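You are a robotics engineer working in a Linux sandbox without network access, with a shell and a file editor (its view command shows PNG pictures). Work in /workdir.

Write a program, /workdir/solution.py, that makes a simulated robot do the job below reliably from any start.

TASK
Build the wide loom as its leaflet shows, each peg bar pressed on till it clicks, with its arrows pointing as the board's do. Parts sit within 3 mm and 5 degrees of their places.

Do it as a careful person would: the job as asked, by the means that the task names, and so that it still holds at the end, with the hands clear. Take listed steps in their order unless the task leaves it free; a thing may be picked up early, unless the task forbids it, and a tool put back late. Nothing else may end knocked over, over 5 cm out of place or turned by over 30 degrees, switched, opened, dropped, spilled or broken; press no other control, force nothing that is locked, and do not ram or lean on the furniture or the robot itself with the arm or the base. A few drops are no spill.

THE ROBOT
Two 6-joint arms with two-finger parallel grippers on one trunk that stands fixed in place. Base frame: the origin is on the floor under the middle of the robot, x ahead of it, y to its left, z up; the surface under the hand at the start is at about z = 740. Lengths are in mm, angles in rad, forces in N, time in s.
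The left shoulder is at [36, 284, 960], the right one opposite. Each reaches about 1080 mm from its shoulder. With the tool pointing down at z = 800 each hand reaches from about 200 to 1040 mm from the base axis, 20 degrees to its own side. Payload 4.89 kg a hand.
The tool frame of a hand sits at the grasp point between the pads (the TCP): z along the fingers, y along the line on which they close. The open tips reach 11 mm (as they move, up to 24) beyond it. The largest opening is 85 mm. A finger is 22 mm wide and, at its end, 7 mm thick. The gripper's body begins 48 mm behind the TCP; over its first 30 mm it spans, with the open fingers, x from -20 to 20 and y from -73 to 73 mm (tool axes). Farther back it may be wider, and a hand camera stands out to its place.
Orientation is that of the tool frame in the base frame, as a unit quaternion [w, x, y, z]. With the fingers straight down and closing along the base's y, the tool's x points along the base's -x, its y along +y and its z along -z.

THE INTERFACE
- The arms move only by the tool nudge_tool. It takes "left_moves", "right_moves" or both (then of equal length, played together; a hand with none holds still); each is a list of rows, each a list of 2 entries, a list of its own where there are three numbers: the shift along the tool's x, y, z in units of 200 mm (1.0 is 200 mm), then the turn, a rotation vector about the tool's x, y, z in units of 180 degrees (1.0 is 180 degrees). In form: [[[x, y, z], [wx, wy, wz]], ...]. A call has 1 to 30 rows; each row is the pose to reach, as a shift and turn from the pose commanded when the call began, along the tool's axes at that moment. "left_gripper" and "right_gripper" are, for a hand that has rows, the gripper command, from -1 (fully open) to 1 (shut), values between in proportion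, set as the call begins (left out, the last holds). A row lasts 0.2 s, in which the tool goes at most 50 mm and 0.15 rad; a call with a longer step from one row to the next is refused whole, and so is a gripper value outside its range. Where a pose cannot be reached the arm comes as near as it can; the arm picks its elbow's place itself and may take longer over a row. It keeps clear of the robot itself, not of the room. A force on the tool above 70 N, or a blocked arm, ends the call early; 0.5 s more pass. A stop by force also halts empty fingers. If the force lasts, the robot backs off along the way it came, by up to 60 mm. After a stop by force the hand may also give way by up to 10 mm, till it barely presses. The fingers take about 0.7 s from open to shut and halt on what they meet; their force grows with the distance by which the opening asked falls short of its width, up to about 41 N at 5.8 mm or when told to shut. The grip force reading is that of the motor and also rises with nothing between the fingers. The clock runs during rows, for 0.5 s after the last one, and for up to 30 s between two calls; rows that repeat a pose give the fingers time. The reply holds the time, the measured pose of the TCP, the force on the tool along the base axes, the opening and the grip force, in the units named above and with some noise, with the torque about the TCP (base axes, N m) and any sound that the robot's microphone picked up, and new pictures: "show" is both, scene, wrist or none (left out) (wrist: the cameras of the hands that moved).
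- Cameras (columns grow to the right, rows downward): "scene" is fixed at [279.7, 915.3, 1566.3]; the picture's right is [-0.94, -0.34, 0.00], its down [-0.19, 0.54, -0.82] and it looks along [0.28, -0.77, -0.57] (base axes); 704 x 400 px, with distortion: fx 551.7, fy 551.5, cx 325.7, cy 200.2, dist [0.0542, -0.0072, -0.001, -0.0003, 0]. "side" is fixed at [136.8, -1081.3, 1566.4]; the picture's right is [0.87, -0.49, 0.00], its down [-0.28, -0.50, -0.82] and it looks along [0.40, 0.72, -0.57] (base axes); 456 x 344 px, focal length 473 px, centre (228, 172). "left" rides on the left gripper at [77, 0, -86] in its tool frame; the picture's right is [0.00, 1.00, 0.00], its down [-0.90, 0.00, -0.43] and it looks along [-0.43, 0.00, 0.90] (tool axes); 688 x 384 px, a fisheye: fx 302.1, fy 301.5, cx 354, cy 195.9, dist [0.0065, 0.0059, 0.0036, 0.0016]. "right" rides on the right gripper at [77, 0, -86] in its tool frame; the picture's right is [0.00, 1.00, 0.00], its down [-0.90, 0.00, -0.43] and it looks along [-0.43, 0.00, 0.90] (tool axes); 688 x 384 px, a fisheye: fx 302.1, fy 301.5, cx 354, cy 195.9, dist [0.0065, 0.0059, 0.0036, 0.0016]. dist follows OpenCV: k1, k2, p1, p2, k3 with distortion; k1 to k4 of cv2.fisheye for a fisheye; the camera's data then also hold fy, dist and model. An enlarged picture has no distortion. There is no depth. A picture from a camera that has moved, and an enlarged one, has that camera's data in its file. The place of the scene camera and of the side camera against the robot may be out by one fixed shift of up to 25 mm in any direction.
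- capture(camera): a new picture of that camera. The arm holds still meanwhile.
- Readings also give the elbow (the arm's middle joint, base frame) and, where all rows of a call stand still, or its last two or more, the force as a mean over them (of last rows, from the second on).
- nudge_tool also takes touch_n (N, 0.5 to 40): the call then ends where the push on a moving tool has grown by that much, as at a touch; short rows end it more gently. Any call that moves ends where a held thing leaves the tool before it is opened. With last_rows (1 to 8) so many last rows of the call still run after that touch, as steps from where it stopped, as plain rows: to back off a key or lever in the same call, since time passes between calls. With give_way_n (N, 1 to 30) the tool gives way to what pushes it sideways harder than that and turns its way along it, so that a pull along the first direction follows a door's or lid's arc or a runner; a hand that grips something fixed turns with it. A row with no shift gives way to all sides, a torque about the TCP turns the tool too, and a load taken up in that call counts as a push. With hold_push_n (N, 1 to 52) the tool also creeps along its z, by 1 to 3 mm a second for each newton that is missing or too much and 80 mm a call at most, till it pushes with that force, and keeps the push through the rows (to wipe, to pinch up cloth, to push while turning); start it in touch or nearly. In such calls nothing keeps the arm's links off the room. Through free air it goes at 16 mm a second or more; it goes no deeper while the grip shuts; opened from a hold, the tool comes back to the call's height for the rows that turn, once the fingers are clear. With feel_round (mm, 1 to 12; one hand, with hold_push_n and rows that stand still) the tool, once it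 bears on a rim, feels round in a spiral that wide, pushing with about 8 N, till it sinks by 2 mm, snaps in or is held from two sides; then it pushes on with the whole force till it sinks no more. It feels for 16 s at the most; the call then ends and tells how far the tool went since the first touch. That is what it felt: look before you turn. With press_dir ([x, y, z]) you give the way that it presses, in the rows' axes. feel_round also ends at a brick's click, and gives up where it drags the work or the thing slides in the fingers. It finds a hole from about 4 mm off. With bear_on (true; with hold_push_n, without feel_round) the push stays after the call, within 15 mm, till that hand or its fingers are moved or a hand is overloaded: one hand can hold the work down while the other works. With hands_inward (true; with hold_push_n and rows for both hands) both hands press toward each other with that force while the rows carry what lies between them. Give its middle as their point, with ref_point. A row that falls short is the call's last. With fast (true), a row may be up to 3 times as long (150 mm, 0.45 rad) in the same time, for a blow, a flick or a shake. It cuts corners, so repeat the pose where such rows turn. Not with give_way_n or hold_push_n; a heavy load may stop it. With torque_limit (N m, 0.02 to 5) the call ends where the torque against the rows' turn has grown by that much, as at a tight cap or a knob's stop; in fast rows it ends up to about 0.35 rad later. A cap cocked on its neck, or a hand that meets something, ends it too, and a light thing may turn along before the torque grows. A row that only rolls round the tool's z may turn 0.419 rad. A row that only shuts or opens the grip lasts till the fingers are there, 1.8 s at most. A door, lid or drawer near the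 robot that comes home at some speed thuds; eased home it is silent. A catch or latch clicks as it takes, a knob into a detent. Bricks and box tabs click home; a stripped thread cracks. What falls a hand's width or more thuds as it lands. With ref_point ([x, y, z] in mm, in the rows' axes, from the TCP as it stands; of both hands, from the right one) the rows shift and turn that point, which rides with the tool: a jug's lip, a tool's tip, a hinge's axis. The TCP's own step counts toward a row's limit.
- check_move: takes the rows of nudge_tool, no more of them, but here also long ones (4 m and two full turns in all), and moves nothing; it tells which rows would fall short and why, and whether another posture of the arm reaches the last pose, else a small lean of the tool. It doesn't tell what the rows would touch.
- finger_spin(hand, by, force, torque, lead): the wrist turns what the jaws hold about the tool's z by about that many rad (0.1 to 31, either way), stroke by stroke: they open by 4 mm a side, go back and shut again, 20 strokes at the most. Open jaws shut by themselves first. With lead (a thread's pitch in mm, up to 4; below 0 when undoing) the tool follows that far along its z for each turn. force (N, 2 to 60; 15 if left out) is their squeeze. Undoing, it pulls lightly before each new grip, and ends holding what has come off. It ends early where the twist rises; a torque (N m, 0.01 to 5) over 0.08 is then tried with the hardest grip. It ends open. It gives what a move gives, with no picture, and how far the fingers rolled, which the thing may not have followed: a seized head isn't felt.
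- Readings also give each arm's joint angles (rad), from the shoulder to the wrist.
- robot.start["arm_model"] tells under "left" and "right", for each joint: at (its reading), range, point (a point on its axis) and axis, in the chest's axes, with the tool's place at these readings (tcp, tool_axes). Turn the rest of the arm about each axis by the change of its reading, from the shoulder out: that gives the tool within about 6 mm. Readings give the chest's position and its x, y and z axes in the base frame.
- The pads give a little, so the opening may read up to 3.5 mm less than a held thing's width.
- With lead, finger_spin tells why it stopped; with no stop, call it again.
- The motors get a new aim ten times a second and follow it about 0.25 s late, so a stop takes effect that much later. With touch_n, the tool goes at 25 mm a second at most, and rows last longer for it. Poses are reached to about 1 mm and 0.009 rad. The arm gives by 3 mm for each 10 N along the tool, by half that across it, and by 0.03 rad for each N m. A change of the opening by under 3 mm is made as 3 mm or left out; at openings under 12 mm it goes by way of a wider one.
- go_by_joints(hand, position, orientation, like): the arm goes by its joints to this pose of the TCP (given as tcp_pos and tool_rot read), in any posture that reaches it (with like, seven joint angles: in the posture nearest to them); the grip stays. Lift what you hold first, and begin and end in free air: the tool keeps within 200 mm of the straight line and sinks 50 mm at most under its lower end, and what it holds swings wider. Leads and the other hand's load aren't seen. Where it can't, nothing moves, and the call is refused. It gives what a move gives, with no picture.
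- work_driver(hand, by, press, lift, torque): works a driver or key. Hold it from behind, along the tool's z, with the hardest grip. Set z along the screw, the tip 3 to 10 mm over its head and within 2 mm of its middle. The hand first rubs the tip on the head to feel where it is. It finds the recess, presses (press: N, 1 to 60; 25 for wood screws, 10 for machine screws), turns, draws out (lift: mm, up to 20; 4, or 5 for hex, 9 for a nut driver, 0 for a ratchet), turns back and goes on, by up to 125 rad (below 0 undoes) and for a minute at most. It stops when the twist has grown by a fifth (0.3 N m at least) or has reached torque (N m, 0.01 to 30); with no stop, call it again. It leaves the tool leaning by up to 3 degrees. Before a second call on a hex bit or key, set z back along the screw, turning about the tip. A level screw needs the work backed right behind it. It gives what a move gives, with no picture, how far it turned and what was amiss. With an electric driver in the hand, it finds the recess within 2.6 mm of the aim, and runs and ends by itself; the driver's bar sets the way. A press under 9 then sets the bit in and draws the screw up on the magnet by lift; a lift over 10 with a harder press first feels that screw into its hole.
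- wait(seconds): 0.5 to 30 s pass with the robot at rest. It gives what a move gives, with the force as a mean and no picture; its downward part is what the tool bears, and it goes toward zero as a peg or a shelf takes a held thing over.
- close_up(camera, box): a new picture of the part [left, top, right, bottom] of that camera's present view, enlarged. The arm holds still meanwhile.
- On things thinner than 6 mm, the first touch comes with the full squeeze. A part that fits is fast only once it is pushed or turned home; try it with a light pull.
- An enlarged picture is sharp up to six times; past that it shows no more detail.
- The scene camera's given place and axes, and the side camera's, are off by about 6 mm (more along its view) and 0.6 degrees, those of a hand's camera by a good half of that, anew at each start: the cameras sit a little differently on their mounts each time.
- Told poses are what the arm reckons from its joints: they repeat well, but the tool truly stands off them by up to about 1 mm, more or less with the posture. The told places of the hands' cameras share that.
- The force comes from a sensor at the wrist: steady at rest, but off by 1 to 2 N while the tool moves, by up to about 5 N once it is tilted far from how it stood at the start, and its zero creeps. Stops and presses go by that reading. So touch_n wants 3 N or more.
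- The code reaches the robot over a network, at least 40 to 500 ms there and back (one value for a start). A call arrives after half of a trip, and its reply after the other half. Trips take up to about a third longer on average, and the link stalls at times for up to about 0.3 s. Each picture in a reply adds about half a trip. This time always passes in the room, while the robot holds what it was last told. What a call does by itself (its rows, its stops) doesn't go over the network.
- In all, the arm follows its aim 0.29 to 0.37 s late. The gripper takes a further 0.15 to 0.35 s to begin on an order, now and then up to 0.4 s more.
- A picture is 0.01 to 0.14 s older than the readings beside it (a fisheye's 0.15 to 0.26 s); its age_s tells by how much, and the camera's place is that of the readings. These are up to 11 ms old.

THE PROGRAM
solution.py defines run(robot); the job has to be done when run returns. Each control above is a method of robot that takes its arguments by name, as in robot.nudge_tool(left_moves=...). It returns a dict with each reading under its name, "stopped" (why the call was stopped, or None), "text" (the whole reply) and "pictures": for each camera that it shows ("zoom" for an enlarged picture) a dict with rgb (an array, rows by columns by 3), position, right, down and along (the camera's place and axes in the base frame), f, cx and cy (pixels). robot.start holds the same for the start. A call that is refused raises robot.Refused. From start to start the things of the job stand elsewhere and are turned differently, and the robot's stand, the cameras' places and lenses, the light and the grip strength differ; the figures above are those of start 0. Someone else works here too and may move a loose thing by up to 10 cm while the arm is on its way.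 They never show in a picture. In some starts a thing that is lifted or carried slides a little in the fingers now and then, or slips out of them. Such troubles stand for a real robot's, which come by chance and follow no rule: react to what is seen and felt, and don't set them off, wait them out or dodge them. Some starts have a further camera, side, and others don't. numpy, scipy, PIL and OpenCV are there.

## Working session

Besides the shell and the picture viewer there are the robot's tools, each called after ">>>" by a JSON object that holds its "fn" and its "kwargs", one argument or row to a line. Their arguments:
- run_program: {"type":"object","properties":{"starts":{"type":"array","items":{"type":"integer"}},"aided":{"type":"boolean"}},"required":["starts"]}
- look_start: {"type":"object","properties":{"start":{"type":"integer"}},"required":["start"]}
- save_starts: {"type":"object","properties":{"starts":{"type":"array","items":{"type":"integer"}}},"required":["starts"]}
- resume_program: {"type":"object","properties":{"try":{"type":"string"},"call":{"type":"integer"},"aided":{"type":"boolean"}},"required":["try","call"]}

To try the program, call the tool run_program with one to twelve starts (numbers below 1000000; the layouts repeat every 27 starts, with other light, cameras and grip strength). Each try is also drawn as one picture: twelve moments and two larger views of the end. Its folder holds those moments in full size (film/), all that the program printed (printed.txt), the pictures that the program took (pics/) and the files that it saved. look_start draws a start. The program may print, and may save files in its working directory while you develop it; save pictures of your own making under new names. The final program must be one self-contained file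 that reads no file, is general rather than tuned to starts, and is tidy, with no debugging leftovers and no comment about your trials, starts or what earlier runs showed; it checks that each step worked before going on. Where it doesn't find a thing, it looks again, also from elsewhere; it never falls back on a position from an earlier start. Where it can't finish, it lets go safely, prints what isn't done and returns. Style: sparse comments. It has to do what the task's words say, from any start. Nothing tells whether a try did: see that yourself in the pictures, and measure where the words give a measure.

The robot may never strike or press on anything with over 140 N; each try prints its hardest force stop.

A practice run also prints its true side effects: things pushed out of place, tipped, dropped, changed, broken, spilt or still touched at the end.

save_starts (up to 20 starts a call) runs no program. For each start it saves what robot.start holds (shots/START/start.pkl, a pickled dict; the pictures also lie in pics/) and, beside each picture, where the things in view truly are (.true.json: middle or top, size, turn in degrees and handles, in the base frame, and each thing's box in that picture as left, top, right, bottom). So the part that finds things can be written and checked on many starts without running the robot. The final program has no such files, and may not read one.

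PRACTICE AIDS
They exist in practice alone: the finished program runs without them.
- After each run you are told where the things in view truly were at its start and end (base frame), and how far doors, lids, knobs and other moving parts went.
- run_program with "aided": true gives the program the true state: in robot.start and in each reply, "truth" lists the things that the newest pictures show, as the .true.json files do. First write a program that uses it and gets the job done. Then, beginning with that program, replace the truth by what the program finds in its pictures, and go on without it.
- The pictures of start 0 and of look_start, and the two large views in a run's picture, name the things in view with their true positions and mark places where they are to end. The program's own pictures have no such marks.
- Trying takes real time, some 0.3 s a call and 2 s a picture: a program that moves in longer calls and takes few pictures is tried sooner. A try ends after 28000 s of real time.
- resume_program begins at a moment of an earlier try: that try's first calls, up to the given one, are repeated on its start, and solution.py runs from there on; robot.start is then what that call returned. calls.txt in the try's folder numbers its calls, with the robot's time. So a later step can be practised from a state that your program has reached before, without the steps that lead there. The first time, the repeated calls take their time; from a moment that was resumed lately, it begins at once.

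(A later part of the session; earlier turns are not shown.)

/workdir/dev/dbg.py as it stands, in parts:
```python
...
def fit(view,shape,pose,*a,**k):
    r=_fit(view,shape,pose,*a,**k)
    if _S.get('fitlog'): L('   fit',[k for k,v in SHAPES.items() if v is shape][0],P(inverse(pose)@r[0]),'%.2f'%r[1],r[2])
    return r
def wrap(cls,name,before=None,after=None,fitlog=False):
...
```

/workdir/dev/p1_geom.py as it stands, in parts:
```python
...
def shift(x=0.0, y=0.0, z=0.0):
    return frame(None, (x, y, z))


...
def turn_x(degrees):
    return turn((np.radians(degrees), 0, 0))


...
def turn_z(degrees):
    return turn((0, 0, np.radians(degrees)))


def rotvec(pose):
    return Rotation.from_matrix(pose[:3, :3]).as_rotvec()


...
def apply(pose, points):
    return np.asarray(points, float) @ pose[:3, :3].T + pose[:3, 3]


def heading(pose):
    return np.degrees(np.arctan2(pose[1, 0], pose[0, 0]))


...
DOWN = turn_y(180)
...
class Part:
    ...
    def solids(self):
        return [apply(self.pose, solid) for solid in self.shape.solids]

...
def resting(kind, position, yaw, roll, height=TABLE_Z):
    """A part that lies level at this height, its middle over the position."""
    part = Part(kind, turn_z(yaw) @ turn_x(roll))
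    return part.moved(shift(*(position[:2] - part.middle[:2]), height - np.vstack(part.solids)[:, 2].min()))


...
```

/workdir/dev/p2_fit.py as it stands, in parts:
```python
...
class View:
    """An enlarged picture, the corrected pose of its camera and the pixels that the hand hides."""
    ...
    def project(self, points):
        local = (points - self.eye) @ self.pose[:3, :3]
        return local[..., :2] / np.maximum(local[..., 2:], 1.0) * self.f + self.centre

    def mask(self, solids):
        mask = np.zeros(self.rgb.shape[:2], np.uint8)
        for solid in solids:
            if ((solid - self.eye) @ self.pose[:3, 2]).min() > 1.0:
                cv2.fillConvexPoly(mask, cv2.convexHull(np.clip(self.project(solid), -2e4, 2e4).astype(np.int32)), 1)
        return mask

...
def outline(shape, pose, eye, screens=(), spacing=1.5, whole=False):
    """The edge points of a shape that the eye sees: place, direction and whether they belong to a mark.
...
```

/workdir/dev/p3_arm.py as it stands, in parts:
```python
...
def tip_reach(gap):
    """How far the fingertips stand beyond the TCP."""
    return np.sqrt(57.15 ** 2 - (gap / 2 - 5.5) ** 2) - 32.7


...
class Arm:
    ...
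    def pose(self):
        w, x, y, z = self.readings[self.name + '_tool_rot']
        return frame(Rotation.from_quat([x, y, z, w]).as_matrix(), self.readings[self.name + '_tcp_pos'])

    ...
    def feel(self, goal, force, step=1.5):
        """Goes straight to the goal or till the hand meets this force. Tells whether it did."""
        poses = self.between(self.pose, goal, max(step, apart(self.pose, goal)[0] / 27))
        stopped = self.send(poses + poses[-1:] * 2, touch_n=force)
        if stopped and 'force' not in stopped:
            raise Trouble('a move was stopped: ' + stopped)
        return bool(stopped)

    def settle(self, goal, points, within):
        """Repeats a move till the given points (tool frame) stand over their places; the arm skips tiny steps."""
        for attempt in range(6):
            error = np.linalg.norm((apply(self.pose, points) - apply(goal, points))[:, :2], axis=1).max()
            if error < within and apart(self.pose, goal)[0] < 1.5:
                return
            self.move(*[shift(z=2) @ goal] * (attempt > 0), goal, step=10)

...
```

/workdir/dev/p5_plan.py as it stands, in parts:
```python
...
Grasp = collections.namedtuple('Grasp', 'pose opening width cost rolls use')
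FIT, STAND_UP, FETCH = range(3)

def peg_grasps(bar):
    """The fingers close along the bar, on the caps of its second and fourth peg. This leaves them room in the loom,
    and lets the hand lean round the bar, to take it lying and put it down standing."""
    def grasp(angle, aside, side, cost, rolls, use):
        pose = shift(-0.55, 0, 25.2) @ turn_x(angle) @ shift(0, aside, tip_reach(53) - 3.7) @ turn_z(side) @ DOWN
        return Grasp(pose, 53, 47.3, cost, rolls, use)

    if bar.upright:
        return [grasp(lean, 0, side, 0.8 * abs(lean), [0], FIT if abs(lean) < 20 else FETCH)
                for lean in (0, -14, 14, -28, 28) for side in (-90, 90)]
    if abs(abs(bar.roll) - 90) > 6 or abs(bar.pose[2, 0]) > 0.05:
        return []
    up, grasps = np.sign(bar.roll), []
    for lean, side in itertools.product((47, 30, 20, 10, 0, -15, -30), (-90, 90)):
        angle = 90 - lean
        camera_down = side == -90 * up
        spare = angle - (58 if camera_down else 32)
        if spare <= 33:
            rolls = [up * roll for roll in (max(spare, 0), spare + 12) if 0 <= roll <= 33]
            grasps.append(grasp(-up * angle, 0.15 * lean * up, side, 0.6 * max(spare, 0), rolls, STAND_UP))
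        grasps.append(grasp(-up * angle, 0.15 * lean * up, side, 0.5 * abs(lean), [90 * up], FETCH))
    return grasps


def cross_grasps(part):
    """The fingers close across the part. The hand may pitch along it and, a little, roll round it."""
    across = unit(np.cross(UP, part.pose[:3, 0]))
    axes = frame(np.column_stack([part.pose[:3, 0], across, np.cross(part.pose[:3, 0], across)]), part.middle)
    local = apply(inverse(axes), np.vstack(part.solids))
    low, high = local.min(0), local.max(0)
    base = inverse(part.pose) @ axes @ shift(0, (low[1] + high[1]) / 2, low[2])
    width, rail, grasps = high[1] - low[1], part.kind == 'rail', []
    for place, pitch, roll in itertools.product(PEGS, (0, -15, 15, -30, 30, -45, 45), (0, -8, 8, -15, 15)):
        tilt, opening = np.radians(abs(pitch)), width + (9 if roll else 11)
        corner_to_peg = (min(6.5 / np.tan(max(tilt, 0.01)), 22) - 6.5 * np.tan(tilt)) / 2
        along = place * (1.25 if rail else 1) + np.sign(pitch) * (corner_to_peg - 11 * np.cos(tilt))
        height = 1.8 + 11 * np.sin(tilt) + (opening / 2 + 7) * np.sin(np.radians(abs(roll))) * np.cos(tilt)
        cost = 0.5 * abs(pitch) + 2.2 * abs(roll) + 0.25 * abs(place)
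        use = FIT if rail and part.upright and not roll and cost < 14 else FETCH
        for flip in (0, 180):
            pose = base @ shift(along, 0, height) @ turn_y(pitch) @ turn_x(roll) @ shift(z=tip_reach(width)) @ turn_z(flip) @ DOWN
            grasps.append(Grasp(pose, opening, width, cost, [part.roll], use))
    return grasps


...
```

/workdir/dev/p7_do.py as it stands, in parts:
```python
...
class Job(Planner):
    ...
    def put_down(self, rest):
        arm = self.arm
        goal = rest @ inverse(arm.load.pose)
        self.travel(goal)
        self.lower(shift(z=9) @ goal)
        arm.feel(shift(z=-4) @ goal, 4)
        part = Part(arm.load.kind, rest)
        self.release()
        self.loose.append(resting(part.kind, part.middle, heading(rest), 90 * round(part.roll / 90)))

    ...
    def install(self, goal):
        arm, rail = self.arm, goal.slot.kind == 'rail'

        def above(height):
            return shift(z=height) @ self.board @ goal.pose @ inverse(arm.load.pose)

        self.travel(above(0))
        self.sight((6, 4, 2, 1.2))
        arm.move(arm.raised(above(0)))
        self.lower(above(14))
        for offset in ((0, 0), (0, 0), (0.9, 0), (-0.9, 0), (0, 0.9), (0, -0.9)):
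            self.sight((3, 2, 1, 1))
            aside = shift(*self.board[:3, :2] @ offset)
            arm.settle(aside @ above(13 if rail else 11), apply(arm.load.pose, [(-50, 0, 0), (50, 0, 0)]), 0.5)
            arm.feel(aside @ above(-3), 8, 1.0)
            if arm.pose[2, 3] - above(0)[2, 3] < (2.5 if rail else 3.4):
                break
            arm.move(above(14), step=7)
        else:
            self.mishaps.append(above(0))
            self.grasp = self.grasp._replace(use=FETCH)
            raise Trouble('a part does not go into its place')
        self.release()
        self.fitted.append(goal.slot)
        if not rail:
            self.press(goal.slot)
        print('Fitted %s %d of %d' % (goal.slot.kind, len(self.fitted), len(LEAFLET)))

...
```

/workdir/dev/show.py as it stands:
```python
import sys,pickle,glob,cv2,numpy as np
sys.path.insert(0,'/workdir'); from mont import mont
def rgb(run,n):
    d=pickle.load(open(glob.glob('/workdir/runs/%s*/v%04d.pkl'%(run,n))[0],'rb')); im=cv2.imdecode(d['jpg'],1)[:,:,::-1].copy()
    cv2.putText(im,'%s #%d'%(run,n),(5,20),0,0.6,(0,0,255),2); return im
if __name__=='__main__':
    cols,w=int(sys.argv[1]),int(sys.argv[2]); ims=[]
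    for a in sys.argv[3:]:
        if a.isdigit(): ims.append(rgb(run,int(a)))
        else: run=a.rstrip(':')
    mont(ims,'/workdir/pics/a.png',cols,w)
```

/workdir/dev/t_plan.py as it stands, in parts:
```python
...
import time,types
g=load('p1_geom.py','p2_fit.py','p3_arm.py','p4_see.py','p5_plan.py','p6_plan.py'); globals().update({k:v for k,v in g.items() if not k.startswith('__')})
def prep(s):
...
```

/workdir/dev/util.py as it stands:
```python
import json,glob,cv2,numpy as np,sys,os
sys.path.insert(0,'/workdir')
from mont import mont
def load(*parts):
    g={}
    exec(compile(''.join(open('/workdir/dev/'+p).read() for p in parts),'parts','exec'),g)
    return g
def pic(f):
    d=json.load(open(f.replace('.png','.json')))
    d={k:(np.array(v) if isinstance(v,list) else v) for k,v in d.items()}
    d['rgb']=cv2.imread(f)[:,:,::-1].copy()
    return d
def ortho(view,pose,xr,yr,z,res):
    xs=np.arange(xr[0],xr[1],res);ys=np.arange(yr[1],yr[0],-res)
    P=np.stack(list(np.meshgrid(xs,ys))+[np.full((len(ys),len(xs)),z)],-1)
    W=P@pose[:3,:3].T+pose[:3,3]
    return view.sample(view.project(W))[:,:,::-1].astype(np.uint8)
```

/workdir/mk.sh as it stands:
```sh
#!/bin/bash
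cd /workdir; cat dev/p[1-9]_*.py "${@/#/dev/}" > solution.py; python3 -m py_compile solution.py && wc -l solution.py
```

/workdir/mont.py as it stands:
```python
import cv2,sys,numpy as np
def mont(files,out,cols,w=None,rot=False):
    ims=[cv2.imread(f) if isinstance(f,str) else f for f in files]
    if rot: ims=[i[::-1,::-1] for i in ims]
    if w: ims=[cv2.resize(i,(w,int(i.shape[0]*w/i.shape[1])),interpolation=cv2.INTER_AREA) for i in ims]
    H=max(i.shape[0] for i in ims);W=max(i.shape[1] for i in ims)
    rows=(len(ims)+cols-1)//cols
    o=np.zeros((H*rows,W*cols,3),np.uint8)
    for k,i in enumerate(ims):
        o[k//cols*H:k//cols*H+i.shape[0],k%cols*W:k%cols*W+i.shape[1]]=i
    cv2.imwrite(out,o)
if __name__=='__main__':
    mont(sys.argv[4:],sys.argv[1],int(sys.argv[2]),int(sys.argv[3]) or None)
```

View /workdir/pics/a.png

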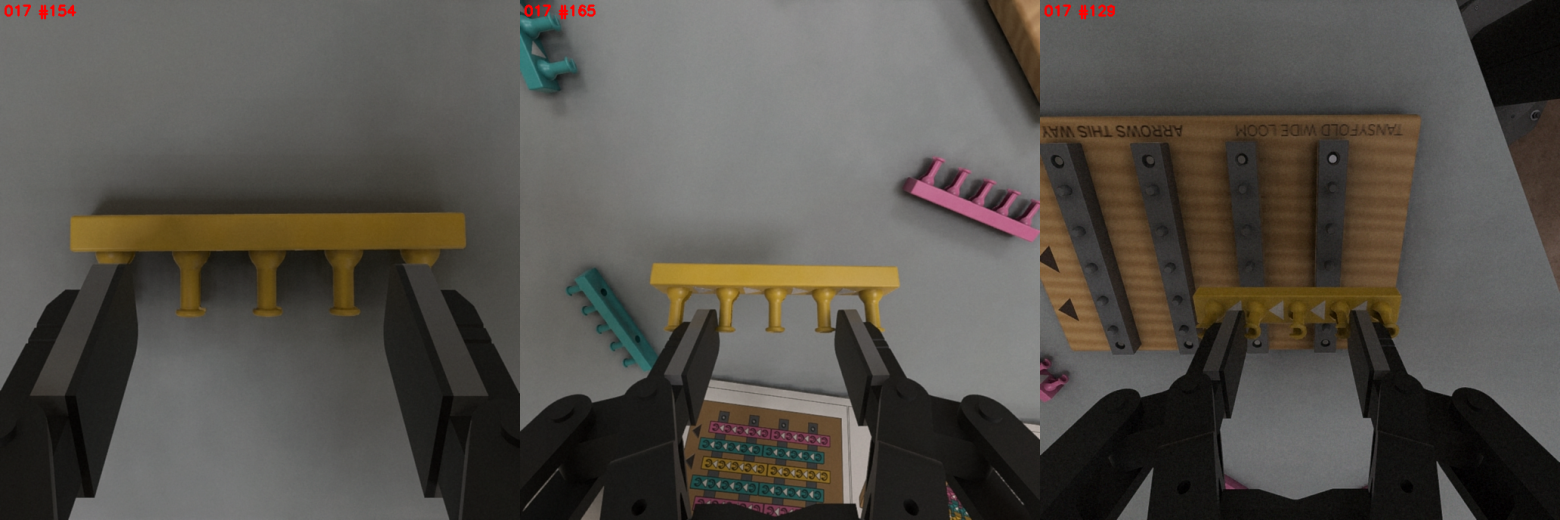

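```bash
cd /workdir; cat > dev/ed.py <<'E'
def sub(f,a,b,n=1):
    f='/workdir/dev/'+f; s=open(f).read(); assert s.count(a)>=1,(f,a); open(f,'w').write(s.replace(a,b) if n==0 else s.replace(a,b,n))
def between(f,a,b,new):
    f='/workdir/dev/'+f; s=open(f).read(); i=s.index(a); j=s.index(b,i) if b else len(s); open(f,'w').write(s[:i]+new+s[j:])
E
cd dev; python3 - <<'E'
from ed import *
between('p5_plan.py','def peg_grasps','def cross_grasps','''def peg_grasps(bar):
    """The fingers close along the bar on the caps of four pegs. This leaves them room in the loom, and lets the hand
    lean round the bar, to take it lying and put it down standing. One finger stays outside the row, so they can't jam in it."""
    def both_ends(angle, aside, side, cost, rolls, use):
        depth = 3.0 - 1.3 * abs(np.sin(np.radians(angle)))
        hand = turn_x(angle) @ shift(0, aside, tip_reach(73) - depth) @ turn_z(side) @ DOWN
        return [Grasp(shift(x - 0.45, 0, 25.2) @ hand, 73, 67.3, cost, rolls, use) for x in (-10, 10)]

    grasps = []
    if bar.upright:
        for lean, side in itertools.product((0, -14, 14, -28, 28), (-90, 90)):
            grasps += both_ends(lean, 0, side, 0.8 * abs(lean), [0], FIT if abs(lean) < 20 else FETCH)
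    elif abs(abs(bar.roll) - 90) < 6 and abs(bar.pose[2, 0]) < 0.05:
        up = np.sign(bar.roll)
        for lean, side in itertools.product((47, 30, 20, 10, 0, -15, -30), (-90, 90)):
            angle, aside = up * (lean - 90), up * 0.13 * lean
            left_to_tip = 90 - lean - (58 if side == 90 * up else 32)  # the hand can't lean far toward its camera
            if left_to_tip <= 33:
                rolls = [up * roll for roll in (max(left_to_tip, 0), left_to_tip + 12) if 0 <= roll <= 33]
                grasps += both_ends(angle, aside, side, 0.6 * max(left_to_tip, 0), rolls, STAND_UP)
            grasps += both_ends(angle, aside, side, 0.5 * abs(lean), [90 * up], FETCH)
    return grasps


''')
sub('p3_arm.py','for attempt in range(6):','for attempt in range(4):')
sub('p7_do.py',"(50, 0, 0)]), 0.5)","(50, 0, 0)]), 0.7)")
sub('p7_do.py',"arm.feel(aside @ above(-3), 8, 1.0)","arm.feel(aside @ above(-5), 7, 1.0)")
sub('p7_do.py',"arm.feel(shift(z=-4) @ goal, 4)","arm.feel(shift(z=-5) @ goal, 5)")
open('dbg.py','a').write('''wrap(Arm,'settle',after=lambda s,r,g,pts,w:'   settle %s'%np.round((apply(s.pose,pts)-apply(g,pts)).ravel(),1))
''')
E
python3 t_plan.py 0 7 16; cd ..; ./mk.sh dbg.py
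```

```text
0 23 4 Lr23 Rr24 Rr21 Rr31 Ly10 R^y64/2 Ry6 L^t63/2 Rt11 R^t69/2 Rt9 R^t89/12 Rt9 L>>>t124/90 L^t60/2 Rt12 Lp11 R^p63/2 Rp9 L^p64/11 Lp13 R^p91/22 Rp10
7 24 6 Rr21 Lr24 Rr26 Rr36 R^y71/2 Ry6 R^y67/2 Ry7 L^t54/2 Lt11 L^t56/2 Lt12 R^t84/12 Rt10 R^t78/2 Rt10 L^p54/2 Lp11 L^p69/2 Lp13 R^p73/2 Rp9 L^p86/22 Rp15
16 26 7 Lr25 Rr32 Rr48 L>>>r151/0 Lr24 L^y70/2 Ly7 R^y90/12 Ry6 L^t53/2 Lt10 L^t62/2 Lt11 R^t61/2 Rt9 R>>>t147/90 R^t55/2 Rt10 Lp20 R^p75/12 Rp9 R^p85/11 Lp23 L>>>p121/90 L^p51/2 Rp15
1386 solution.py
```

>>> {"fn": "run_program", "kwargs": {
  "starts": [0,7,16,11]
}}

```text
start 0: the program ran to its end; ended at 1891 s after 913 calls; force stops 0; side effects: none; picture: runs/018_start0/film.png
truly, at the start (base frame, mm): loom board middle [540.0, -116.0, 755.0], turned -34.0 degrees; stud rail middle [853.0, -167.0, 748.0], turned -9.0 degrees; stud rail middle [871.0, -1.0, 748.0], turned 175.0 degrees; stud rail middle [906.0, -210.0, 748.0], turned 5.0 degrees; stud rail middle [519.0, 135.0, 748.0], turned 118.0 degrees; pink peg bar middle [742.0, -142.0, 748.0], turned -99.0 degrees; pink peg bar middle [726.0, 122.0, 753.0], turned -84.0 degrees; teal peg bar middle [686.0, -435.0, 748.0], turned -159.0 degrees; teal peg bar middle [777.0, 206.0, 748.0], turned 179.0 degrees; yellow peg bar middle [758.0, -311.0, 748.0], turned -119.0 degrees; yellow peg bar middle [796.0, 100.0, 753.0], turned -113.0 degrees; teal peg bar middle [903.0, -394.0, 748.0], turned 32.0 degrees; teal peg bar middle [920.0, 179.0, 748.0], turned 78.0 degrees; pink peg bar middle [604.0, 222.0, 748.0], turned -175.0 degrees; pink peg bar middle [611.0, -326.0, 748.0], turned -126.0 degrees; large gear middle [666.0, -555.0, 767.0], turned -90.0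 degrees
truly, at the end (base frame, mm): loom board middle [540.0, -116.0, 755.0], turned -34.0 degrees; stud rail middle [603.0, -156.0, 768.0], turned -34.0 degrees; stud rail middle [521.0, -100.0, 768.0], turned 146.0 degrees; stud rail middle [562.0, -128.0, 768.0], turned -34.0 degrees; stud rail middle [479.0, -72.0, 768.0], turned 146.0 degrees; pink peg bar middle [469.0, -123.0, 785.0], turned -34.0 degrees; pink peg bar middle [523.0, -43.0, 785.0], turned -34.0 degrees; teal peg bar middle [573.0, -165.0, 785.0], turned -34.0 degrees; teal peg bar middle [600.0, -125.0, 785.0], turned -35.0 degrees; yellow peg bar middle [578.0, -139.0, 785.0], turned -34.0 degrees; yellow peg bar middle [496.0, -83.0, 785.0], turned -35.0 degrees; teal peg bar middle [517.0, -69.0, 785.0], turned -35.0 degrees; teal peg bar middle [490.0, -108.0, 785.0], turned -34.0 degrees; pink peg bar middle [605.0, -100.0, 785.0], turned -34.0 degrees; pink peg bar middle [551.0, -179.0, 785.0], turned -34.0 degrees; large gear middle [666.0, -555.0, 767.0], turned -90.0 degrees
Fitted rail 1 of 14
Fitted rail 2 of 14
Fitted rail 3 of 14
Fitted rail 4 of 14
Looking again: the part left the fingers
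Fitted yellow 5 of 14
Fitted yellow 6 of 14
Looking again: the part left the fingers
Fitted teal 7 of 14
Fitted teal 8 of 14
Fitted teal 9 of 14
Fitted teal 10 of 14
Fitted pink 11 of 14
Fitted pink 12 of 14
Fitted pink 13 of 14
Looking again: the part left the fingers
Looking again: a part does not lie as it was seen
solution.py:1331: RuntimeWarning: invalid value encountered in arccos
  return '[%.0f %.0f %.0f lean %.0f]'%(*p[:3,3],np.degrees(np.arccos(-p[2,2])))
Looking again: a part does not lie as it was seen
Looking again: a part does not lie as it was seen
Looking again: a part does not lie as it was seen
Looking again: a part does not lie as it was seen
Looking again: a part does not lie as it was seen
Looking again: a part does not lie as it was seen
Looking again: a part does not lie as it was seen
Looking again: a part does not lie as it was seen
Looking again: a part does not lie as it was seen
Looking again: a part does not lie as it was seen
Looking again: a part does not lie as it was seen
Looking again: a part does not lie as it was seen
Looking again: a part does not lie as it was seen
Looking again: a part does not lie as it was seen
Looking again: a part does not lie as it was seen
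Looking again: a part does not lie as it was seen
Looking again: a part does not lie as it was seen
Looking again: a part does not lie as it was seen
Looking again: a part does not lie as it was seen
Fitted pink 14 of 14

start 7: the program ran to its end; ended at 1302 s after 601 calls; force stops 0; side effects: wl bar2 is still touched; picture: runs/018_start7/film.png
truly, at the start (base frame, mm): loom board middle [759.0, -94.0, 755.0], turned -86.0 degrees; stud rail middle [532.0, -70.0, 748.0], turned -121.0 degrees; stud rail middle [878.0, 221.0, 748.0], turned -171.0 degrees; stud rail middle [892.0, -199.0, 748.0], turned -1.0 degrees; stud rail middle [893.0, -32.0, 748.0], turned 7.0 degrees; pink peg bar middle [777.0, -300.0, 748.0], turned 46.0 degrees; pink peg bar middle [759.0, 76.0, 748.0], turned -1.0 degrees; teal peg bar middle [656.0, -339.0, 748.0], turned 47.0 degrees; teal peg bar middle [700.0, 200.0, 748.0], turned -37.0 degrees; yellow peg bar middle [888.0, -400.0, 748.0], turned -119.0 degrees; yellow peg bar middle [622.0, 90.0, 748.0], turned 4.0 degrees; teal peg bar middle [489.0, -293.0, 748.0], turned -106.0 degrees; teal peg bar middle [785.0, 165.0, 748.0], turned -86.0 degrees; pink peg bar middle [527.0, 22.0, 748.0], turned 174.0 degrees; pink peg bar middle [574.0, -202.0, 748.0], turned 133.0 degrees; small gear middle [766.0, -505.0, 768.0], turned -90.0 degrees
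truly, at the end (base frame, mm): loom board middle [759.0, -94.0, 755.0], turned -86.0 degrees; stud rail middle [767.0, -168.0, 768.0], turned -86.0 degrees; stud rail middle [757.0, -19.0, 768.0], turned 94.0 degrees; stud rail middle [763.0, -118.0, 768.0], turned -86.0 degrees; stud rail middle [760.0, -69.0, 768.0], turned -86.0 degrees; pink peg bar middle [717.0, -142.0, 785.0], turned -86.0 degrees; pink peg bar middle [464.0, 487.0, 1033.0], turned -87.0 degrees; teal peg bar middle [789.0, -147.0, 785.0], turned -86.0 degrees; teal peg bar middle [735.0, -50.0, 785.0], turned -86.0 degrees; yellow peg bar middle [765.0, -139.0, 785.0], turned -86.0 degrees; yellow peg bar middle [758.0, -39.0, 785.0], turned -86.0 degrees; teal peg bar middle [742.0, -150.0, 785.0], turned -86.0 degrees; teal peg bar middle [783.0, -47.0, 785.0], turned -86.0 degrees; pink peg bar middle [710.0, -42.0, 785.0], turned -86.0 degrees; pink peg bar middle [806.0, -36.0, 785.0], turned -86.0 degrees; large gear middle [666.0, -555.0, 767.0], turned -90.0 degrees
Fitted rail 1 of 14
Fitted rail 2 of 14
Fitted rail 3 of 14
Fitted rail 4 of 14
Fitted yellow 5 of 14
Fitted yellow 6 of 14
Fitted teal 7 of 14
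Fitted teal 8 of 14
Fitted teal 9 of 14
Fitted teal 10 of 14
Fitted pink 11 of 14
Fitted pink 12 of 14
Fitted pink 13 of 14
Looking again: the part left the fingers
Not finished: no pink can be got hold of

start 16: the program ran to its end; ended at 1416 s after 574 calls; force stops 0; side effects: none; picture: runs/018_start16/film.png
truly, at the start (base frame, mm): loom board middle [760.0, -75.0, 755.0], turned -90.0 degrees; stud rail middle [898.0, -64.0, 748.0], turned -14.0 degrees; stud rail middle [885.0, 137.0, 748.0], turned 89.0 degrees; stud rail middle [956.0, -138.0, 748.0], turned -4.0 degrees; stud rail middle [960.0, 24.0, 748.0], turned 8.0 degrees; pink peg bar middle [711.0, -353.0, 748.0], turned 73.0 degrees; pink peg bar middle [931.0, 227.0, 748.0], turned 74.0 degrees; teal peg bar middle [527.0, -174.0, 748.0], turned -50.0 degrees; teal peg bar middle [778.0, 311.0, 748.0], turned 9.0 degrees; yellow peg bar middle [829.0, -309.0, 748.0], turned 131.0 degrees; yellow peg bar middle [820.0, 229.0, 748.0], turned 14.0 degrees; teal peg bar middle [1049.0, -285.0, 748.0], turned -170.0 degrees; teal peg bar middle [631.0, 142.0, 748.0], turned -96.0 degrees; pink peg bar middle [723.0, 191.0, 753.0], turned 91.0 degrees; pink peg bar middle [605.0, 4.0, 748.0], turned 48.0 degrees; large gear middle [716.0, -505.0, 767.0], turned -90.0 degrees
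truly, at the end (base frame, mm): loom board middle [760.0, -75.0, 755.0], turned -90.0 degrees; stud rail middle [763.0, -149.0, 768.0], turned -89.0 degrees; stud rail middle [762.0, 0.0, 768.0], turned 90.0 degrees; stud rail middle [763.0, -99.0, 768.0], turned -90.0 degrees; stud rail middle [763.0, -50.0, 768.0], turned 90.0 degrees; pink peg bar middle [810.0, -19.0, 785.0], turned -90.0 degrees; pink peg bar middle [811.0, -119.0, 785.0], turned -90.0 degrees; teal peg bar middle [739.0, -130.0, 785.0], turned -91.0 degrees; teal peg bar middle [786.0, -29.0, 785.0], turned -90.0 degrees; yellow peg bar middle [763.0, -120.0, 785.0], turned -90.0 degrees; yellow peg bar middle [762.0, -20.0, 785.0], turned -89.0 degrees; teal peg bar middle [787.0, -129.0, 785.0], turned -90.0 degrees; teal peg bar middle [738.0, -30.0, 785.0], turned -89.0 degrees; pink peg bar middle [714.0, -20.0, 785.0], turned -90.0 degrees; pink peg bar middle [715.0, -120.0, 785.0], turned -90.0 degrees; large gear middle [716.0, -505.0, 767.0], turned -90.0 degrees
Fitted rail 1 of 14
Fitted rail 2 of 14
Fitted rail 3 of 14
Fitted rail 4 of 14
Fitted yellow 5 of 14
Fitted yellow 6 of 14
Fitted teal 7 of 14
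Fitted teal 8 of 14
Fitted teal 9 of 14
Fitted teal 10 of 14
Fitted pink 11 of 14
Fitted pink 12 of 14
Looking again: a pose was not reached
Looking again: a pose was not reached

start 11: the program ran to its end; ended at 975 s after 411 calls; force stops 0; side effects: wl bar7 is still touched; picture: runs/018_start11/film.png
truly, at the start (base frame, mm): loom board middle [674.0, 63.0, 755.0], turned 179.0 degrees; stud rail middle [831.0, -13.0, 748.0], turned -1.0 degrees; stud rail middle [909.0, 30.0, 748.0], turned 7.0 degrees; stud rail middle [889.0, -143.0, 748.0], turned 7.0 degrees; stud rail middle [958.0, 95.0, 748.0], turned -2.0 degrees; pink peg bar middle [622.0, -236.0, 748.0], turned 18.0 degrees; pink peg bar middle [748.0, 346.0, 748.0], turned 79.0 degrees; teal peg bar middle [608.0, -130.0, 748.0], turned -44.0 degrees; teal peg bar middle [652.0, 233.0, 748.0], turned 176.0 degrees; yellow peg bar middle [914.0, -297.0, 748.0], turned -116.0 degrees; yellow peg bar middle [888.0, 185.0, 748.0], turned -97.0 degrees; teal peg bar middle [759.0, -316.0, 748.0], turned 1.0 degrees; teal peg bar middle [816.0, 323.0, 748.0], turned 99.0 degrees; pink peg bar middle [752.0, 217.0, 753.0], turned 78.0 degrees; pink peg bar middle [734.0, -171.0, 753.0], turned -98.0 degrees; large gear middle [716.0, -455.0, 767.0], turned -90.0 degrees
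truly, at the end (base frame, mm): loom board middle [674.0, 63.0, 755.0], turned 179.0 degrees; stud rail middle [649.0, 61.0, 768.0], turned 179.0 degrees; stud rail middle [699.0, 61.0, 768.0], turned -1.0 degrees; stud rail middle [599.0, 62.0, 768.0], turned -1.0 degrees; stud rail middle [749.0, 59.0, 768.0], turned -1.0 degrees; pink peg bar middle [622.0, -236.0, 748.0], turned 18.0 degrees; pink peg bar middle [748.0, 346.0, 748.0], turned 79.0 degrees; teal peg bar middle [619.0, 38.0, 785.0], turned 179.0 degrees; teal peg bar middle [620.0, 86.0, 785.0], turned 180.0 degrees; yellow peg bar middle [629.0, 62.0, 785.0], turned 179.0 degrees; yellow peg bar middle [729.0, 60.0, 785.0], turned 179.0 degrees; teal peg bar middle [465.0, -486.0, 1034.0], turned -92.0 degrees; teal peg bar middle [720.0, 84.0, 785.0], turned 179.0 degrees; pink peg bar middle [752.0, 217.0, 753.0], turned 78.0 degrees; pink peg bar middle [734.0, -171.0, 753.0], turned -98.0 degrees; large gear middle [716.0, -455.0, 767.0], turned -90.0 degrees
Fitted rail 1 of 14
Fitted rail 2 of 14
Fitted rail 3 of 14
Fitted rail 4 of 14
Fitted yellow 5 of 14
Fitted yellow 6 of 14
Fitted teal 7 of 14
Fitted teal 8 of 14
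Fitted teal 9 of 14
Not finished: no teal can be got hold of
```

```bash
cd /workdir; grep -h -B9 -A4 -m3 '!!' runs/018_start0/log.txt | cut -c1-200; echo ======; grep -h -B9 -A3 '!! ' runs/018_start7/log.txt | head -16 | cut -c1-200; echo =====;  grep -h -B9 -A1 -m1 'FORGET' runs/018_start11/log.txt| cut -c1-200; echo ====; grep -h -B7 -A3 '!!' runs/018_start16/log.txt | cut -c1-200
```

```text
 212.8 #104    settle [ 0.2  0.2 -0.3 -0.1  0.4 -0.1]
 217.0 #105    feel 7 -> True [0.7 0.1 4.7]
 228.5 #110 look [797. 101.] left [794 103 870 lean 0] loose 10 miss {}
 228.5 #110 PICK left yellow@796,100 y-113 r0 m1.82 use 0 cost 10 [800 109 778 lean 0]
 235.4 #114    fit yellow (-0.0 0.4 -0.0 | 0.0 0.0 -0.1) 0.97 403
 238.5 #116    settle [-0. -0. -0.]
 244.8 #119    gap 67.2/67.3
 244.8 #119 INSTALL yellow [-55.   0.]
 244.8 #120    STOP stopped in row 4 (left hand): the held thing left the tool; the commanded pose is now the measured one
 246.3 #120 !! install Trouble the part left the fingers
 249.1 #122 look [756.  83.] left [738 71 930 lean 0] loose 9 miss {'yellow': 1}
 252.1 #124 look [646.  83.] left [628 72 930 lean 0] loose 9 miss {'yellow': 1}
 255.0 #126 look [756. 193.] left [740 178 931 lean 0] loose 10 miss {}
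 255.0 #126 PICK left yellow@798,103 y-119 r0 m1.32 use 0 cost 10 [803 112 778 lean 0]
--
 400.4 #199    heard snap
 402.8 #199    feel 22 -> True [ 0.1  0.4 13.6]
 412.9 #203 look [777. 205.] left [772 206 869 lean 0] loose 8 miss {}
 412.9 #203 PICK left teal@777,206 y179 r90 m1.51 use 1 cost 64 [767 222 761 lean 30]
 422.9 #207    fit teal (0.1 0.0 -0.3 | -0.0 0.4 -0.0) 0.96 403
 424.5 #208    settle [ 0.4 -0.1  0.8]
 431.0 #211    gap 67.2/67.3
 431.0 #211 PUT teal@630,55 y0 r2 m0.00 [640 68 769 lean 58]
 431.0 #212    STOP stopped in row 4 (left hand): the held thing left the tool; the commanded pose is now the measured one
 432.5 #212 !! put_down Trouble the part left the fingers
 436.4 #214 look [760. 214.] left [739 220 930 lean 0] loose 8 miss {}
 436.4 #214 PICK left teal@776,207 y-180 r90 m1.17 use 1 cost 64 [767 223 761 lean 30]
 446.9 #218    fit teal (0.1 0.0 -0.0 | -0.0 0.3 -0.0) 0.97 406
 446.9 #218    settle [-0.  -0.4  1.4]
--
1059.9 #503    feel 7 -> True [-0.2 -0.2  7. ]
1062.8 #505    press
1067.4 #509    heard snap
1070.1 #509    feel 14 -> True [-0.1 -0.2  9.8]
1081.7 #513 look [ 743. -142.] right [740 -143 869 lean 0] loose 1 miss {}
1081.7 #513 PICK right pink@744,-142 y-99 r90 m1.80 use 1 cost 91 [729 -149 762 lean 10]
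1090.4 #517    fit pink (-0.3 0.0 -0.1 | 0.0 0.1 -0.0) 0.94 436
1095.0 #520    settle [-0.5  0.1  0.1]
1099.9 #523    STOP stopped in row 4 (right hand): the held thing left the tool; the commanded pose is now the measured one
1101.0 #523 !! pick Trouble the part left the fingers
1103.8 #525 look [ 729. -148.] right [711 -135 930 lean 0] loose 0 miss {'pink': 1}
1106.7 #527 look [ 619. -148.] right [601 -137 930 lean 0] loose 0 miss {'pink': 1}
1109.7 #529 look [729. -38.] right [710 -27 930 lean 0] loose 0 miss {'pink': 1}
1113.1 #531 look [ 729. -258.] right [714 -243 930 lean 0] loose 0 miss {'pink': 1}
======
1072.0 #503    press
1079.0 #507    feel 14 -> True [ 0.9 -0.  11.5]
1079.0 #508    heard snap
1081.6 #508    feel 22 -> True [ 0.7  0.3 13.4]
1092.2 #512 look [759.  76.] left [756 77 870 lean 0] loose 1 miss {}
1092.2 #512 PICK left pink@758,76 y-1 r90 m1.69 use 1 cost 86 [748 63 762 lean 10]
1103.1 #516    fit pink (0.1 -0.0 0.4 | 0.0 0.6 0.0) 0.96 441
1104.5 #517    settle [-0.2 -0.6  0.4]
1109.1 #520    STOP stopped in row 3 (left hand): the held thing left the tool; the commanded pose is now the measured one
1110.1 #520 !! pick Trouble the part left the fingers
1117.5 #523 look [747.  63.] left [747 84 930 lean 0] loose 1 miss {}
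1117.5 #523 PICK left pink@747,81 y-3 r90 m1.43 use 1 cost 86 [736 68 762 lean 10]
1130.1 #528    fit pink (0.1 -0.0 1.0 | 0.0 0.3 0.0) 0.96 441
--
1268.5 #585 look [990 200] left [937 193 923 lean 12] loose 0 miss {'pink': 1}
1279.6 #588 look [990   0] right [918 -53 906 lean 24] loose 0 miss {'pink': 1}
=====
 686.5 #295    heard snap
 689.4 #295    feel 14 -> True [-0.2  0.4  9.5]
 695.5 #298 look [ 759. -316.] right [754 -317 869 lean 0] loose 6 miss {}
 695.5 #298 PICK right teal@758,-316 y1 r90 m1.40 use 1 cost 89 [768 -330 762 lean 10]
 706.3 #302    fit teal (-0.3 0.0 -0.0 | 0.0 0.1 -0.0) 0.96 439
 708.2 #303    settle [ 0.1 -0.2 -0.3]
 714.9 #306    gap 67.7/67.3
 714.9 #306 PUT teal@540,-145 y30 r22 m0.00 [544 -134 773 lean 59]
 726.6 #309    feel 5 -> True [-0.2  0.4  5.2]
 736.4 #314 FORGET teal@540,-145 y30 r0 m0.00
 736.4 #314 look [ 540. -145.] right [536 -147 869 lean 0] loose 5 miss {'teal': 1}
====
1233.8 #503    settle [ 0.1 -0.1 -0.8  0.6 -0.1 -0.3]
1237.8 #504    feel 7 -> True [0.4 0.4 6.5]
1241.3 #506    press
1249.9 #510    feel 14 -> True [ 0.7 -0.7 10.7]
1253.1 #511    feel 22 -> True [ 0.6 -0.8 13.9]
1253.1 #512    heard snap
1256.9 #512    feel 31 -> False [ 0.2 -0.3 16. ]
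1258.9 #513 !! press Trouble a pose was not reached
1262.6 #515 look [932. 227.] left [928 227 871 lean 0] loose 1 miss {}
1262.6 #515 PICK left pink@931,227 y74 r90 m1.78 use 2 cost 121 [931 227 766 lean 0]
1273.2 #519    fit pink (0.1 0.0 -0.3 | 0.0 0.0 -0.0) 0.98 347
--
1385.0 #563    settle [-0.3 -0.1 -0.2 -0.4 -0.1  0.4]
1388.6 #564    feel 7 -> True [0.1 0.2 6.5]
1392.5 #566    press
1401.4 #570    feel 14 -> True [ 0.6 -0.  10.7]
1404.4 #571    feel 22 -> True [ 0.4 -0.  13.8]
1404.4 #572    heard snap
1408.2 #572    feel 31 -> False [ 0.5 -0.2 16.3]
1410.4 #573 !! press Trouble a pose was not reached
1415.4 #574 END fitted 14
```

```bash
cd /workdir; grep -n 'lie as' runs/018_start0/log.txt | head -3; grep -B4 -A1 -m1 'lie as' runs/018_start0/log.txt | cut -c1-200;  tail -32 runs/018_start0/log.txt | cut -c1-150| head -22; sed -n '/#528/,/#537/p' runs/018_start7/log.txt | cut -c1-200; grep -h 'gap' runs/018*/log.txt | awk '{print $4}' | sort | uniq -c | tr '\n' ' '; grep -h PUT runs/018*/log.txt | awk '{print $6}' | sort | uniq -c| tr '\n' ' '
```

```text
277:1124.7 #537 !! pick Trouble a part does not lie as it was seen
285:1145.6 #548 !! pick Trouble a part does not lie as it was seen
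295:1169.3 #563 !! pick Trouble a part does not lie as it was seen
1113.1 #531 look [ 729. -258.] right [714 -243 930 lean 0] loose 0 miss {'pink': 1}
1115.9 #533 look [ 839. -148.] right [822 -134 929 lean 0] loose 1 miss {}
1115.9 #533 PICK right pink@750,-134 y-99 r90 m1.35 use 1 cost 90 [738 -121 762 lean 10]
1124.7 #537    fit pink (-0.5 -0.0 1.2 | 0.0 0.3 -0.0) 0.53 440
1124.7 #537 !! pick Trouble a part does not lie as it was seen
1127.7 #539 look [ 750. -134.] right [746 -135 870 lean 0] loose 1 miss {}
1751.5 #851 look [990   0] left [900 40 903 lean 24] loose 0 miss {'pink': 1}
1759.7 #854 look [ 650 -400] right [628 -400 930 lean 0] loose 1 miss {}
1759.7 #854 PICK right pink@747,-135 y-99 r90 m0.72 use 2 cost 136 [748 -129 768 lean 15]
1770.8 #858    fit pink (-1.8 -0.0 -1.6 | 0.0 0.2 -0.0) 0.60 338
1772.4 #859    settle [-0.1  0.  -0.3]
1778.0 #862    gap 26.2/25.8
1778.0 #862 PUT pink@780,-85 y-60 r90 m0.00 [777 -80 768 lean 15]
1788.6 #865    feel 5 -> True [-0.5  0.6  5.5]
1796.6 #869 look [780. -85.] right [777 -87 870 lean 0] loose 1 miss {}
1796.6 #869 PICK right pink@783,-83 y-57 r90 m1.87 use 1 cost 65 [775 -100 761 lean 30]
1805.2 #873    fit pink (-0.1 0.0 -0.5 | -0.0 0.2 -0.0) 0.93 419
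1806.9 #874    settle [ 0.4 -0.4 -0.7]
1813.1 #877    gap 67.2/67.3
1813.1 #877 PUT pink@805,-35 y180 r2 m0.00 [796 -48 770 lean 58]
1827.7 #881    feel 5 -> True [ 0.  -0.3  5.3]
1837.8 #886 look [805. -35.] right [801 -37 870 lean 0] loose 1 miss {}
1837.8 #886 PICK right pink@808,-34 y180 r-0 m1.92 use 0 cost 11 [818 -34 778 lean 0]
1844.9 #889    fit pink (0.5 1.3 -0.0 | 0.0 0.0 -0.2) 0.96 401
1846.6 #890    settle [-0.4  0.3  0.3]
1853.4 #893    gap 67.2/67.3
1853.4 #893 INSTALL pink [-55. -48.]
1859.8 #896    fit pink (0.2 1.0 0.1 | -1.8 -0.1 -0.1) 0.94 271
1130.1 #528    fit pink (0.1 -0.0 1.0 | 0.0 0.3 0.0) 0.96 441
1133.0 #530    settle [ 0.6  0.1 -0. ]
1139.3 #533    gap 67.2/67.3
1139.3 #533 PUT pink@600,130 y0 r22 m0.00 [589 137 773 lean 58]
1149.6 #536    feel 5 -> True [0.9 0.  5.7]
1165.3 #543 FORGET pink@600,130 y0 r0 m0.00
1165.3 #543 look [600. 130.] right [596 127 869 lean 0] loose 0 miss {'pink': 1}
1175.4 #547 look [600. 130.] left [582 119 928 lean 0] loose 0 miss {'pink': 1}
1178.9 #549 look [490. 130.] left [470 121 930 lean 0] loose 0 miss {'pink': 1}
1182.6 #551 look [600. 240.] left [585 225 930 lean 0] loose 0 miss {'pink': 1}
1186.6 #553 look [600.  20.] left [579 11 930 lean 0] loose 0 miss {'pink': 1}
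1190.2 #555 look [710. 130.] left [693 117 930 lean 0] loose 0 miss {'pink': 1}
1193.3 #557 look [650 200] left [633 185 930 lean 0] loose 0 miss {'pink': 1}
1202.5 #560 look [650   0] right [654 -22 929 lean 0] loose 0 miss {'pink': 1}
1211.1 #563 look [450 200] left [430 189 930 lean 0] loose 0 miss {'pink': 1}
1220.1 #566 look [450   0] right [458 -21 930 lean 0] loose 0 miss {'pink': 1}
1228.9 #569 look [850 200] left [833 184 929 lean 0] loose 0 miss {'pink': 1}
1233.0 #571 look [650 400] left [638 381 930 lean 0] loose 0 miss {'pink': 1}
1237.9 #573 look [850   0] left [832 11 930 lean 0] loose 0 miss {'pink': 1}
1243.7 #575 look [450 400] left [438 381 928 lean 0] loose 0 miss {'pink': 1}
1251.3 #578 look [ 650 -200] right [647 -222 930 lean 0] loose 0 miss {'pink': 1}
1254.1 #580 look [ 450 -200] right [449 -223 930 lean 0] loose 0 miss {'pink': 1}
1262.1 #583 look [850 400] left [828 400 930 lean 0] loose 0 miss {'pink': 1}
1268.5 #585 look [990 200] left [937 193 923 lean 12] loose 0 miss {'pink': 1}
1279.6 #588 look [990   0] right [918 -53 906 lean 24] loose 0 miss {'pink': 1}
1282.6 #590 look [ 850 -200] right [845 -222 931 lean 0] loose 0 miss {'pink': 1}
1282.6 #590 look [990 400] right None loose 0 miss {'pink': 1}
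1285.1 #592 look [ 990 -200] right [945 -230 924 lean 12] loose 0 miss {'pink': 1}
1289.0 #594 look [ 650 -400] right [640 -419 930 lean 0] loose 0 miss {'pink': 1}
1291.7 #596 look [ 450 -400] right [440 -420 930 lean 0] loose 0 miss {'pink': 1}
1295.6 #598 look [ 850 -400] right [840 -418 929 lean 0] loose 0 miss {'pink': 1}
1297.8 #600 look [ 990 -400] right [940 -421 924 lean 12] loose 0 miss {'pink': 1}
1297.8 #600 !! step Stuck no pink can be got hold of
1302.3 #601 END fitted 13
      5 15.9/16.2      12 16.0/16.2       1 16.3/16.2       1 25.9/25.8       2 26.1/25.8       1 26.2/25.8      68 67.2/67.3       1 67.7/67.3       2 r-0       1 r11       4 r12      26 r2       2 r22       1 r28       4 r90 
```

```bash
cd /workdir; ls runs/018_start7/v05[2-4]*; python3 dev/show.py 3 500 018_start11: 314 018_start0: 525 527 018_start7: 523 528 540
```

```text
runs/018_start7/v0523.pkl
runs/018_start7/v0528.pkl
runs/018_start7/v0543.pkl
runs/018_start7/v0547.pkl
runs/018_start7/v0549.pklTraceback (most recent call last):
  File "/workdir/dev/show.py", line 9, in <module>
    if a.isdigit(): ims.append(rgb(run,int(a)))
                               ~~~^^^^^^^^^^^^
  File "/workdir/dev/show.py", line 4, in rgb
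    d=pickle.load(open(glob.glob('/workdir/runs/%s*/v%04d.pkl'%(run,n))[0],'rb')); im=cv2.imdecode(d['jpg'],1)[:,:,::-1].copy()
                       ~~~~~~~~~~~~~~~~~~~~~~~~~~~~~~~~~~~~~~~~~~~~~~~~^^^
IndexError: list index out of range
```

```bash
cd /workdir; python3 dev/show.py 3 500 018_start11: 314 018_start7: 543 528 018_start0: 527 537 873
```

```text
(no output)
```

View /workdir/pics/a.png

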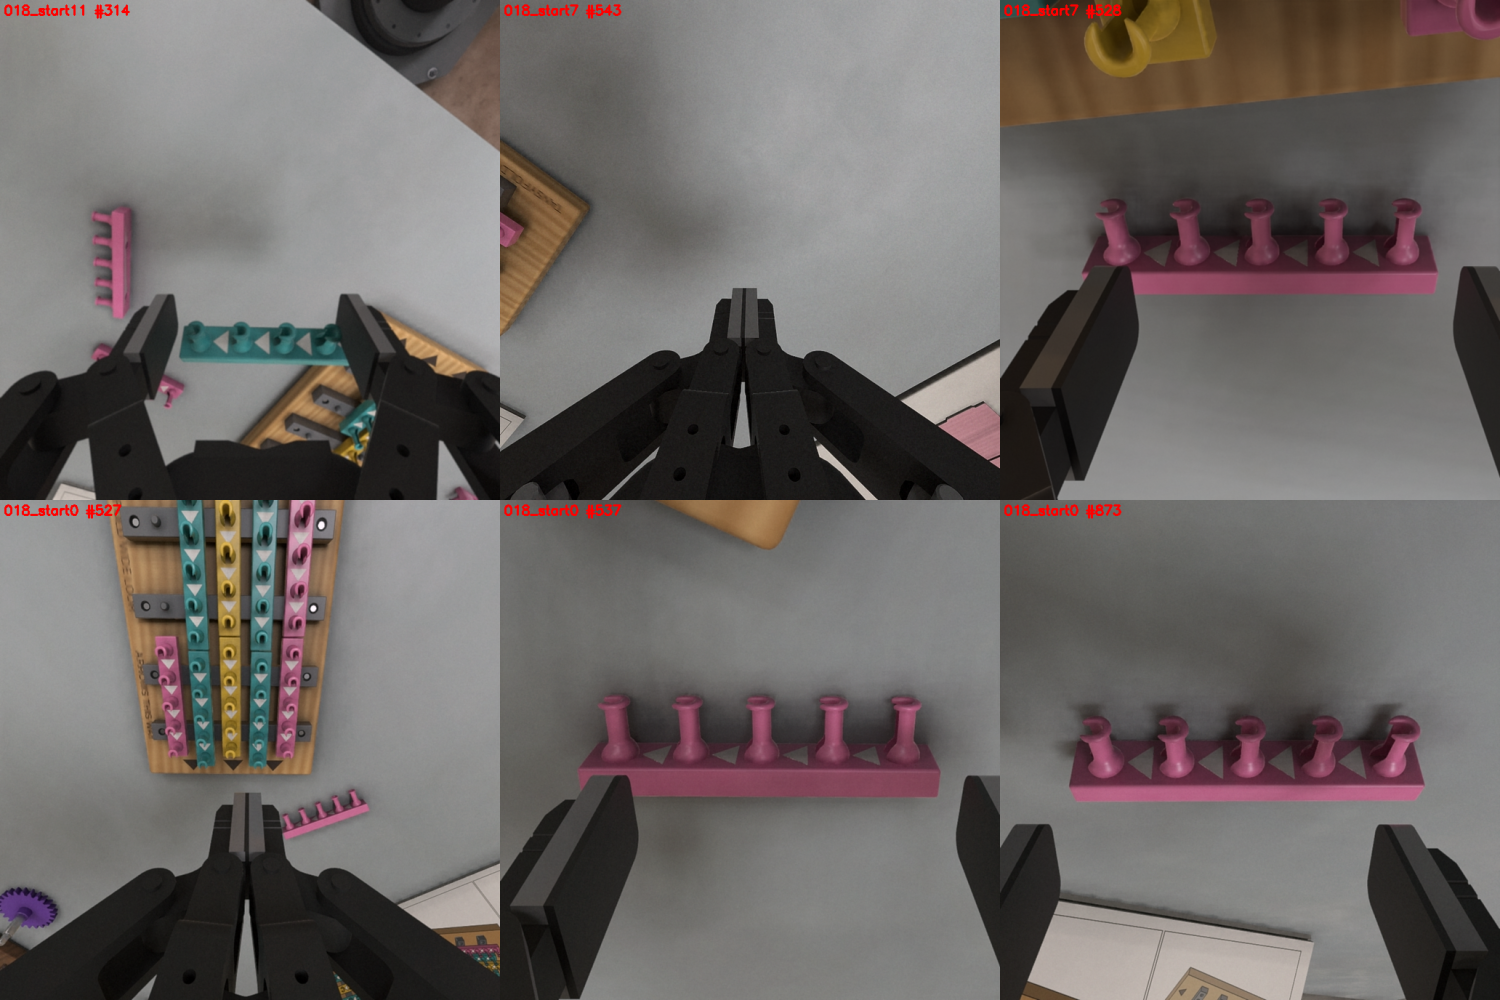

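```bash
cd /workdir/dev; cat > t_v.py <<'E'
from util import *
import pickle
os.chdir('/workdir')
g=load(*sorted(os.path.basename(f) for f in glob.glob('/workdir/dev/p[1-9]_*.py'))); globals().update({k:v for k,v in g.items() if not k.startswith('__')})
def getv(run,n):
    d=pickle.load(open(glob.glob('/workdir/runs/%s/v%04d.pkl'%(run if 'start' in run else run+'*',n))[0],'rb'))
    v=View.__new__(View); v.__dict__.update({k:d[k] for k in ('told','f','centre','hand_solids','pose','eye')})
    v.rgb=cv2.imdecode(d['jpg'],1).astype(np.float32); v.hidden=v.mask(v.hand_solids)
    d['loose']=[Part(k,p) for k,p in d['loose']]
    return v,d
def P(p): return '(%.1f %.1f %.1f | %.1f %.1f %.1f)'%(*p[:3,3],*np.degrees(rotvec(p)))
def Q(p): return '%s@%.0f,%.0f,%.0f y%.0f r%.0f m%.2f'%(p.kind,*p.middle,heading(p.pose),p.roll,p.mark)
def overlay(v,parts,colour=(0,255,0)):
    im=np.clip(v.rgb[:,:,::-1],0,255).astype(np.uint8).copy()
    for p in parts:
        for q in v.project(outline(p.shape,p.pose,v.eye,spacing=1.0,whole=True)[0]): cv2.circle(im,tuple(int(x) for x in q),1,colour,-1)
    return im
E
python3 - <<'E'
from t_v import *
for n in (537,533,539,517,873):
    v,d=getv('018_start0',n)
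    p=d['loose'][0] if d['loose'] else p
    for roll in (90,97,100,103,106):
        q=resting(p.kind,p.middle,heading(p.pose),roll)
        pose,a,c=fit(v,q.shape,q.pose,(4,2.5,1.5,1),whole=True)
        print(n,roll,round(a,2),end=' | ')
    pose,a,c=fit(v,q.shape,q.pose,(4,2.5,1.5,1),(5,5,3,.2,.01,.2),whole=True,axes=turn_z(heading(q.pose))[:3,:3]); print(Q(Part(p.kind,pose)),round(a,2))
for r in (100,102,103,104,106):
    q=resting('pink',np.zeros(2),0,r); print(r,[round(s[:,2].min()-740,2) for s in q.solids[:4]])
E
```

```text
537 90 0.52 | 537 97 0.72 | 537 100 0.84 | 537 103 0.96 | 537 106 0.89 | pink@749,-133,747 y-99 r105 m0.00 0.92
533 90 0.74 | 533 97 0.81 | 533 100 0.88 | 533 103 0.85 | 533 106 0.86 | pink@749,-134,746 y-99 r103 m0.00 0.87
539 90 0.52 | 539 97 0.62 | 539 100 0.76 | 539 103 0.77 | 539 106 0.81 | pink@749,-133,746 y-99 r108 m0.00 0.89
517 90 0.94 | 517 97 0.77 | 517 100 0.6 | 517 103 0.55 | 517 106 0.49 | pink@743,-142,748 y-98 r91 m0.00 0.9
873 90 0.93 | 873 97 0.72 | 873 100 0.62 | 873 103 0.58 | 873 106 0.44 | pink@783,-84,749 y-57 r89 m0.00 0.96
100 [np.float64(0.0), np.float64(2.58), np.float64(2.19), np.float64(0.81)]
102 [np.float64(0.0), np.float64(2.51), np.float64(1.62), np.float64(0.21)]
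103 [np.float64(0.09), np.float64(2.55), np.float64(1.43), np.float64(0.0)]
104 [np.float64(0.4), np.float64(2.8), np.float64(1.45), np.float64(0.0)]
106 [np.float64(1.0), np.float64(3.29), np.float64(1.48), np.float64(0.0)]
```

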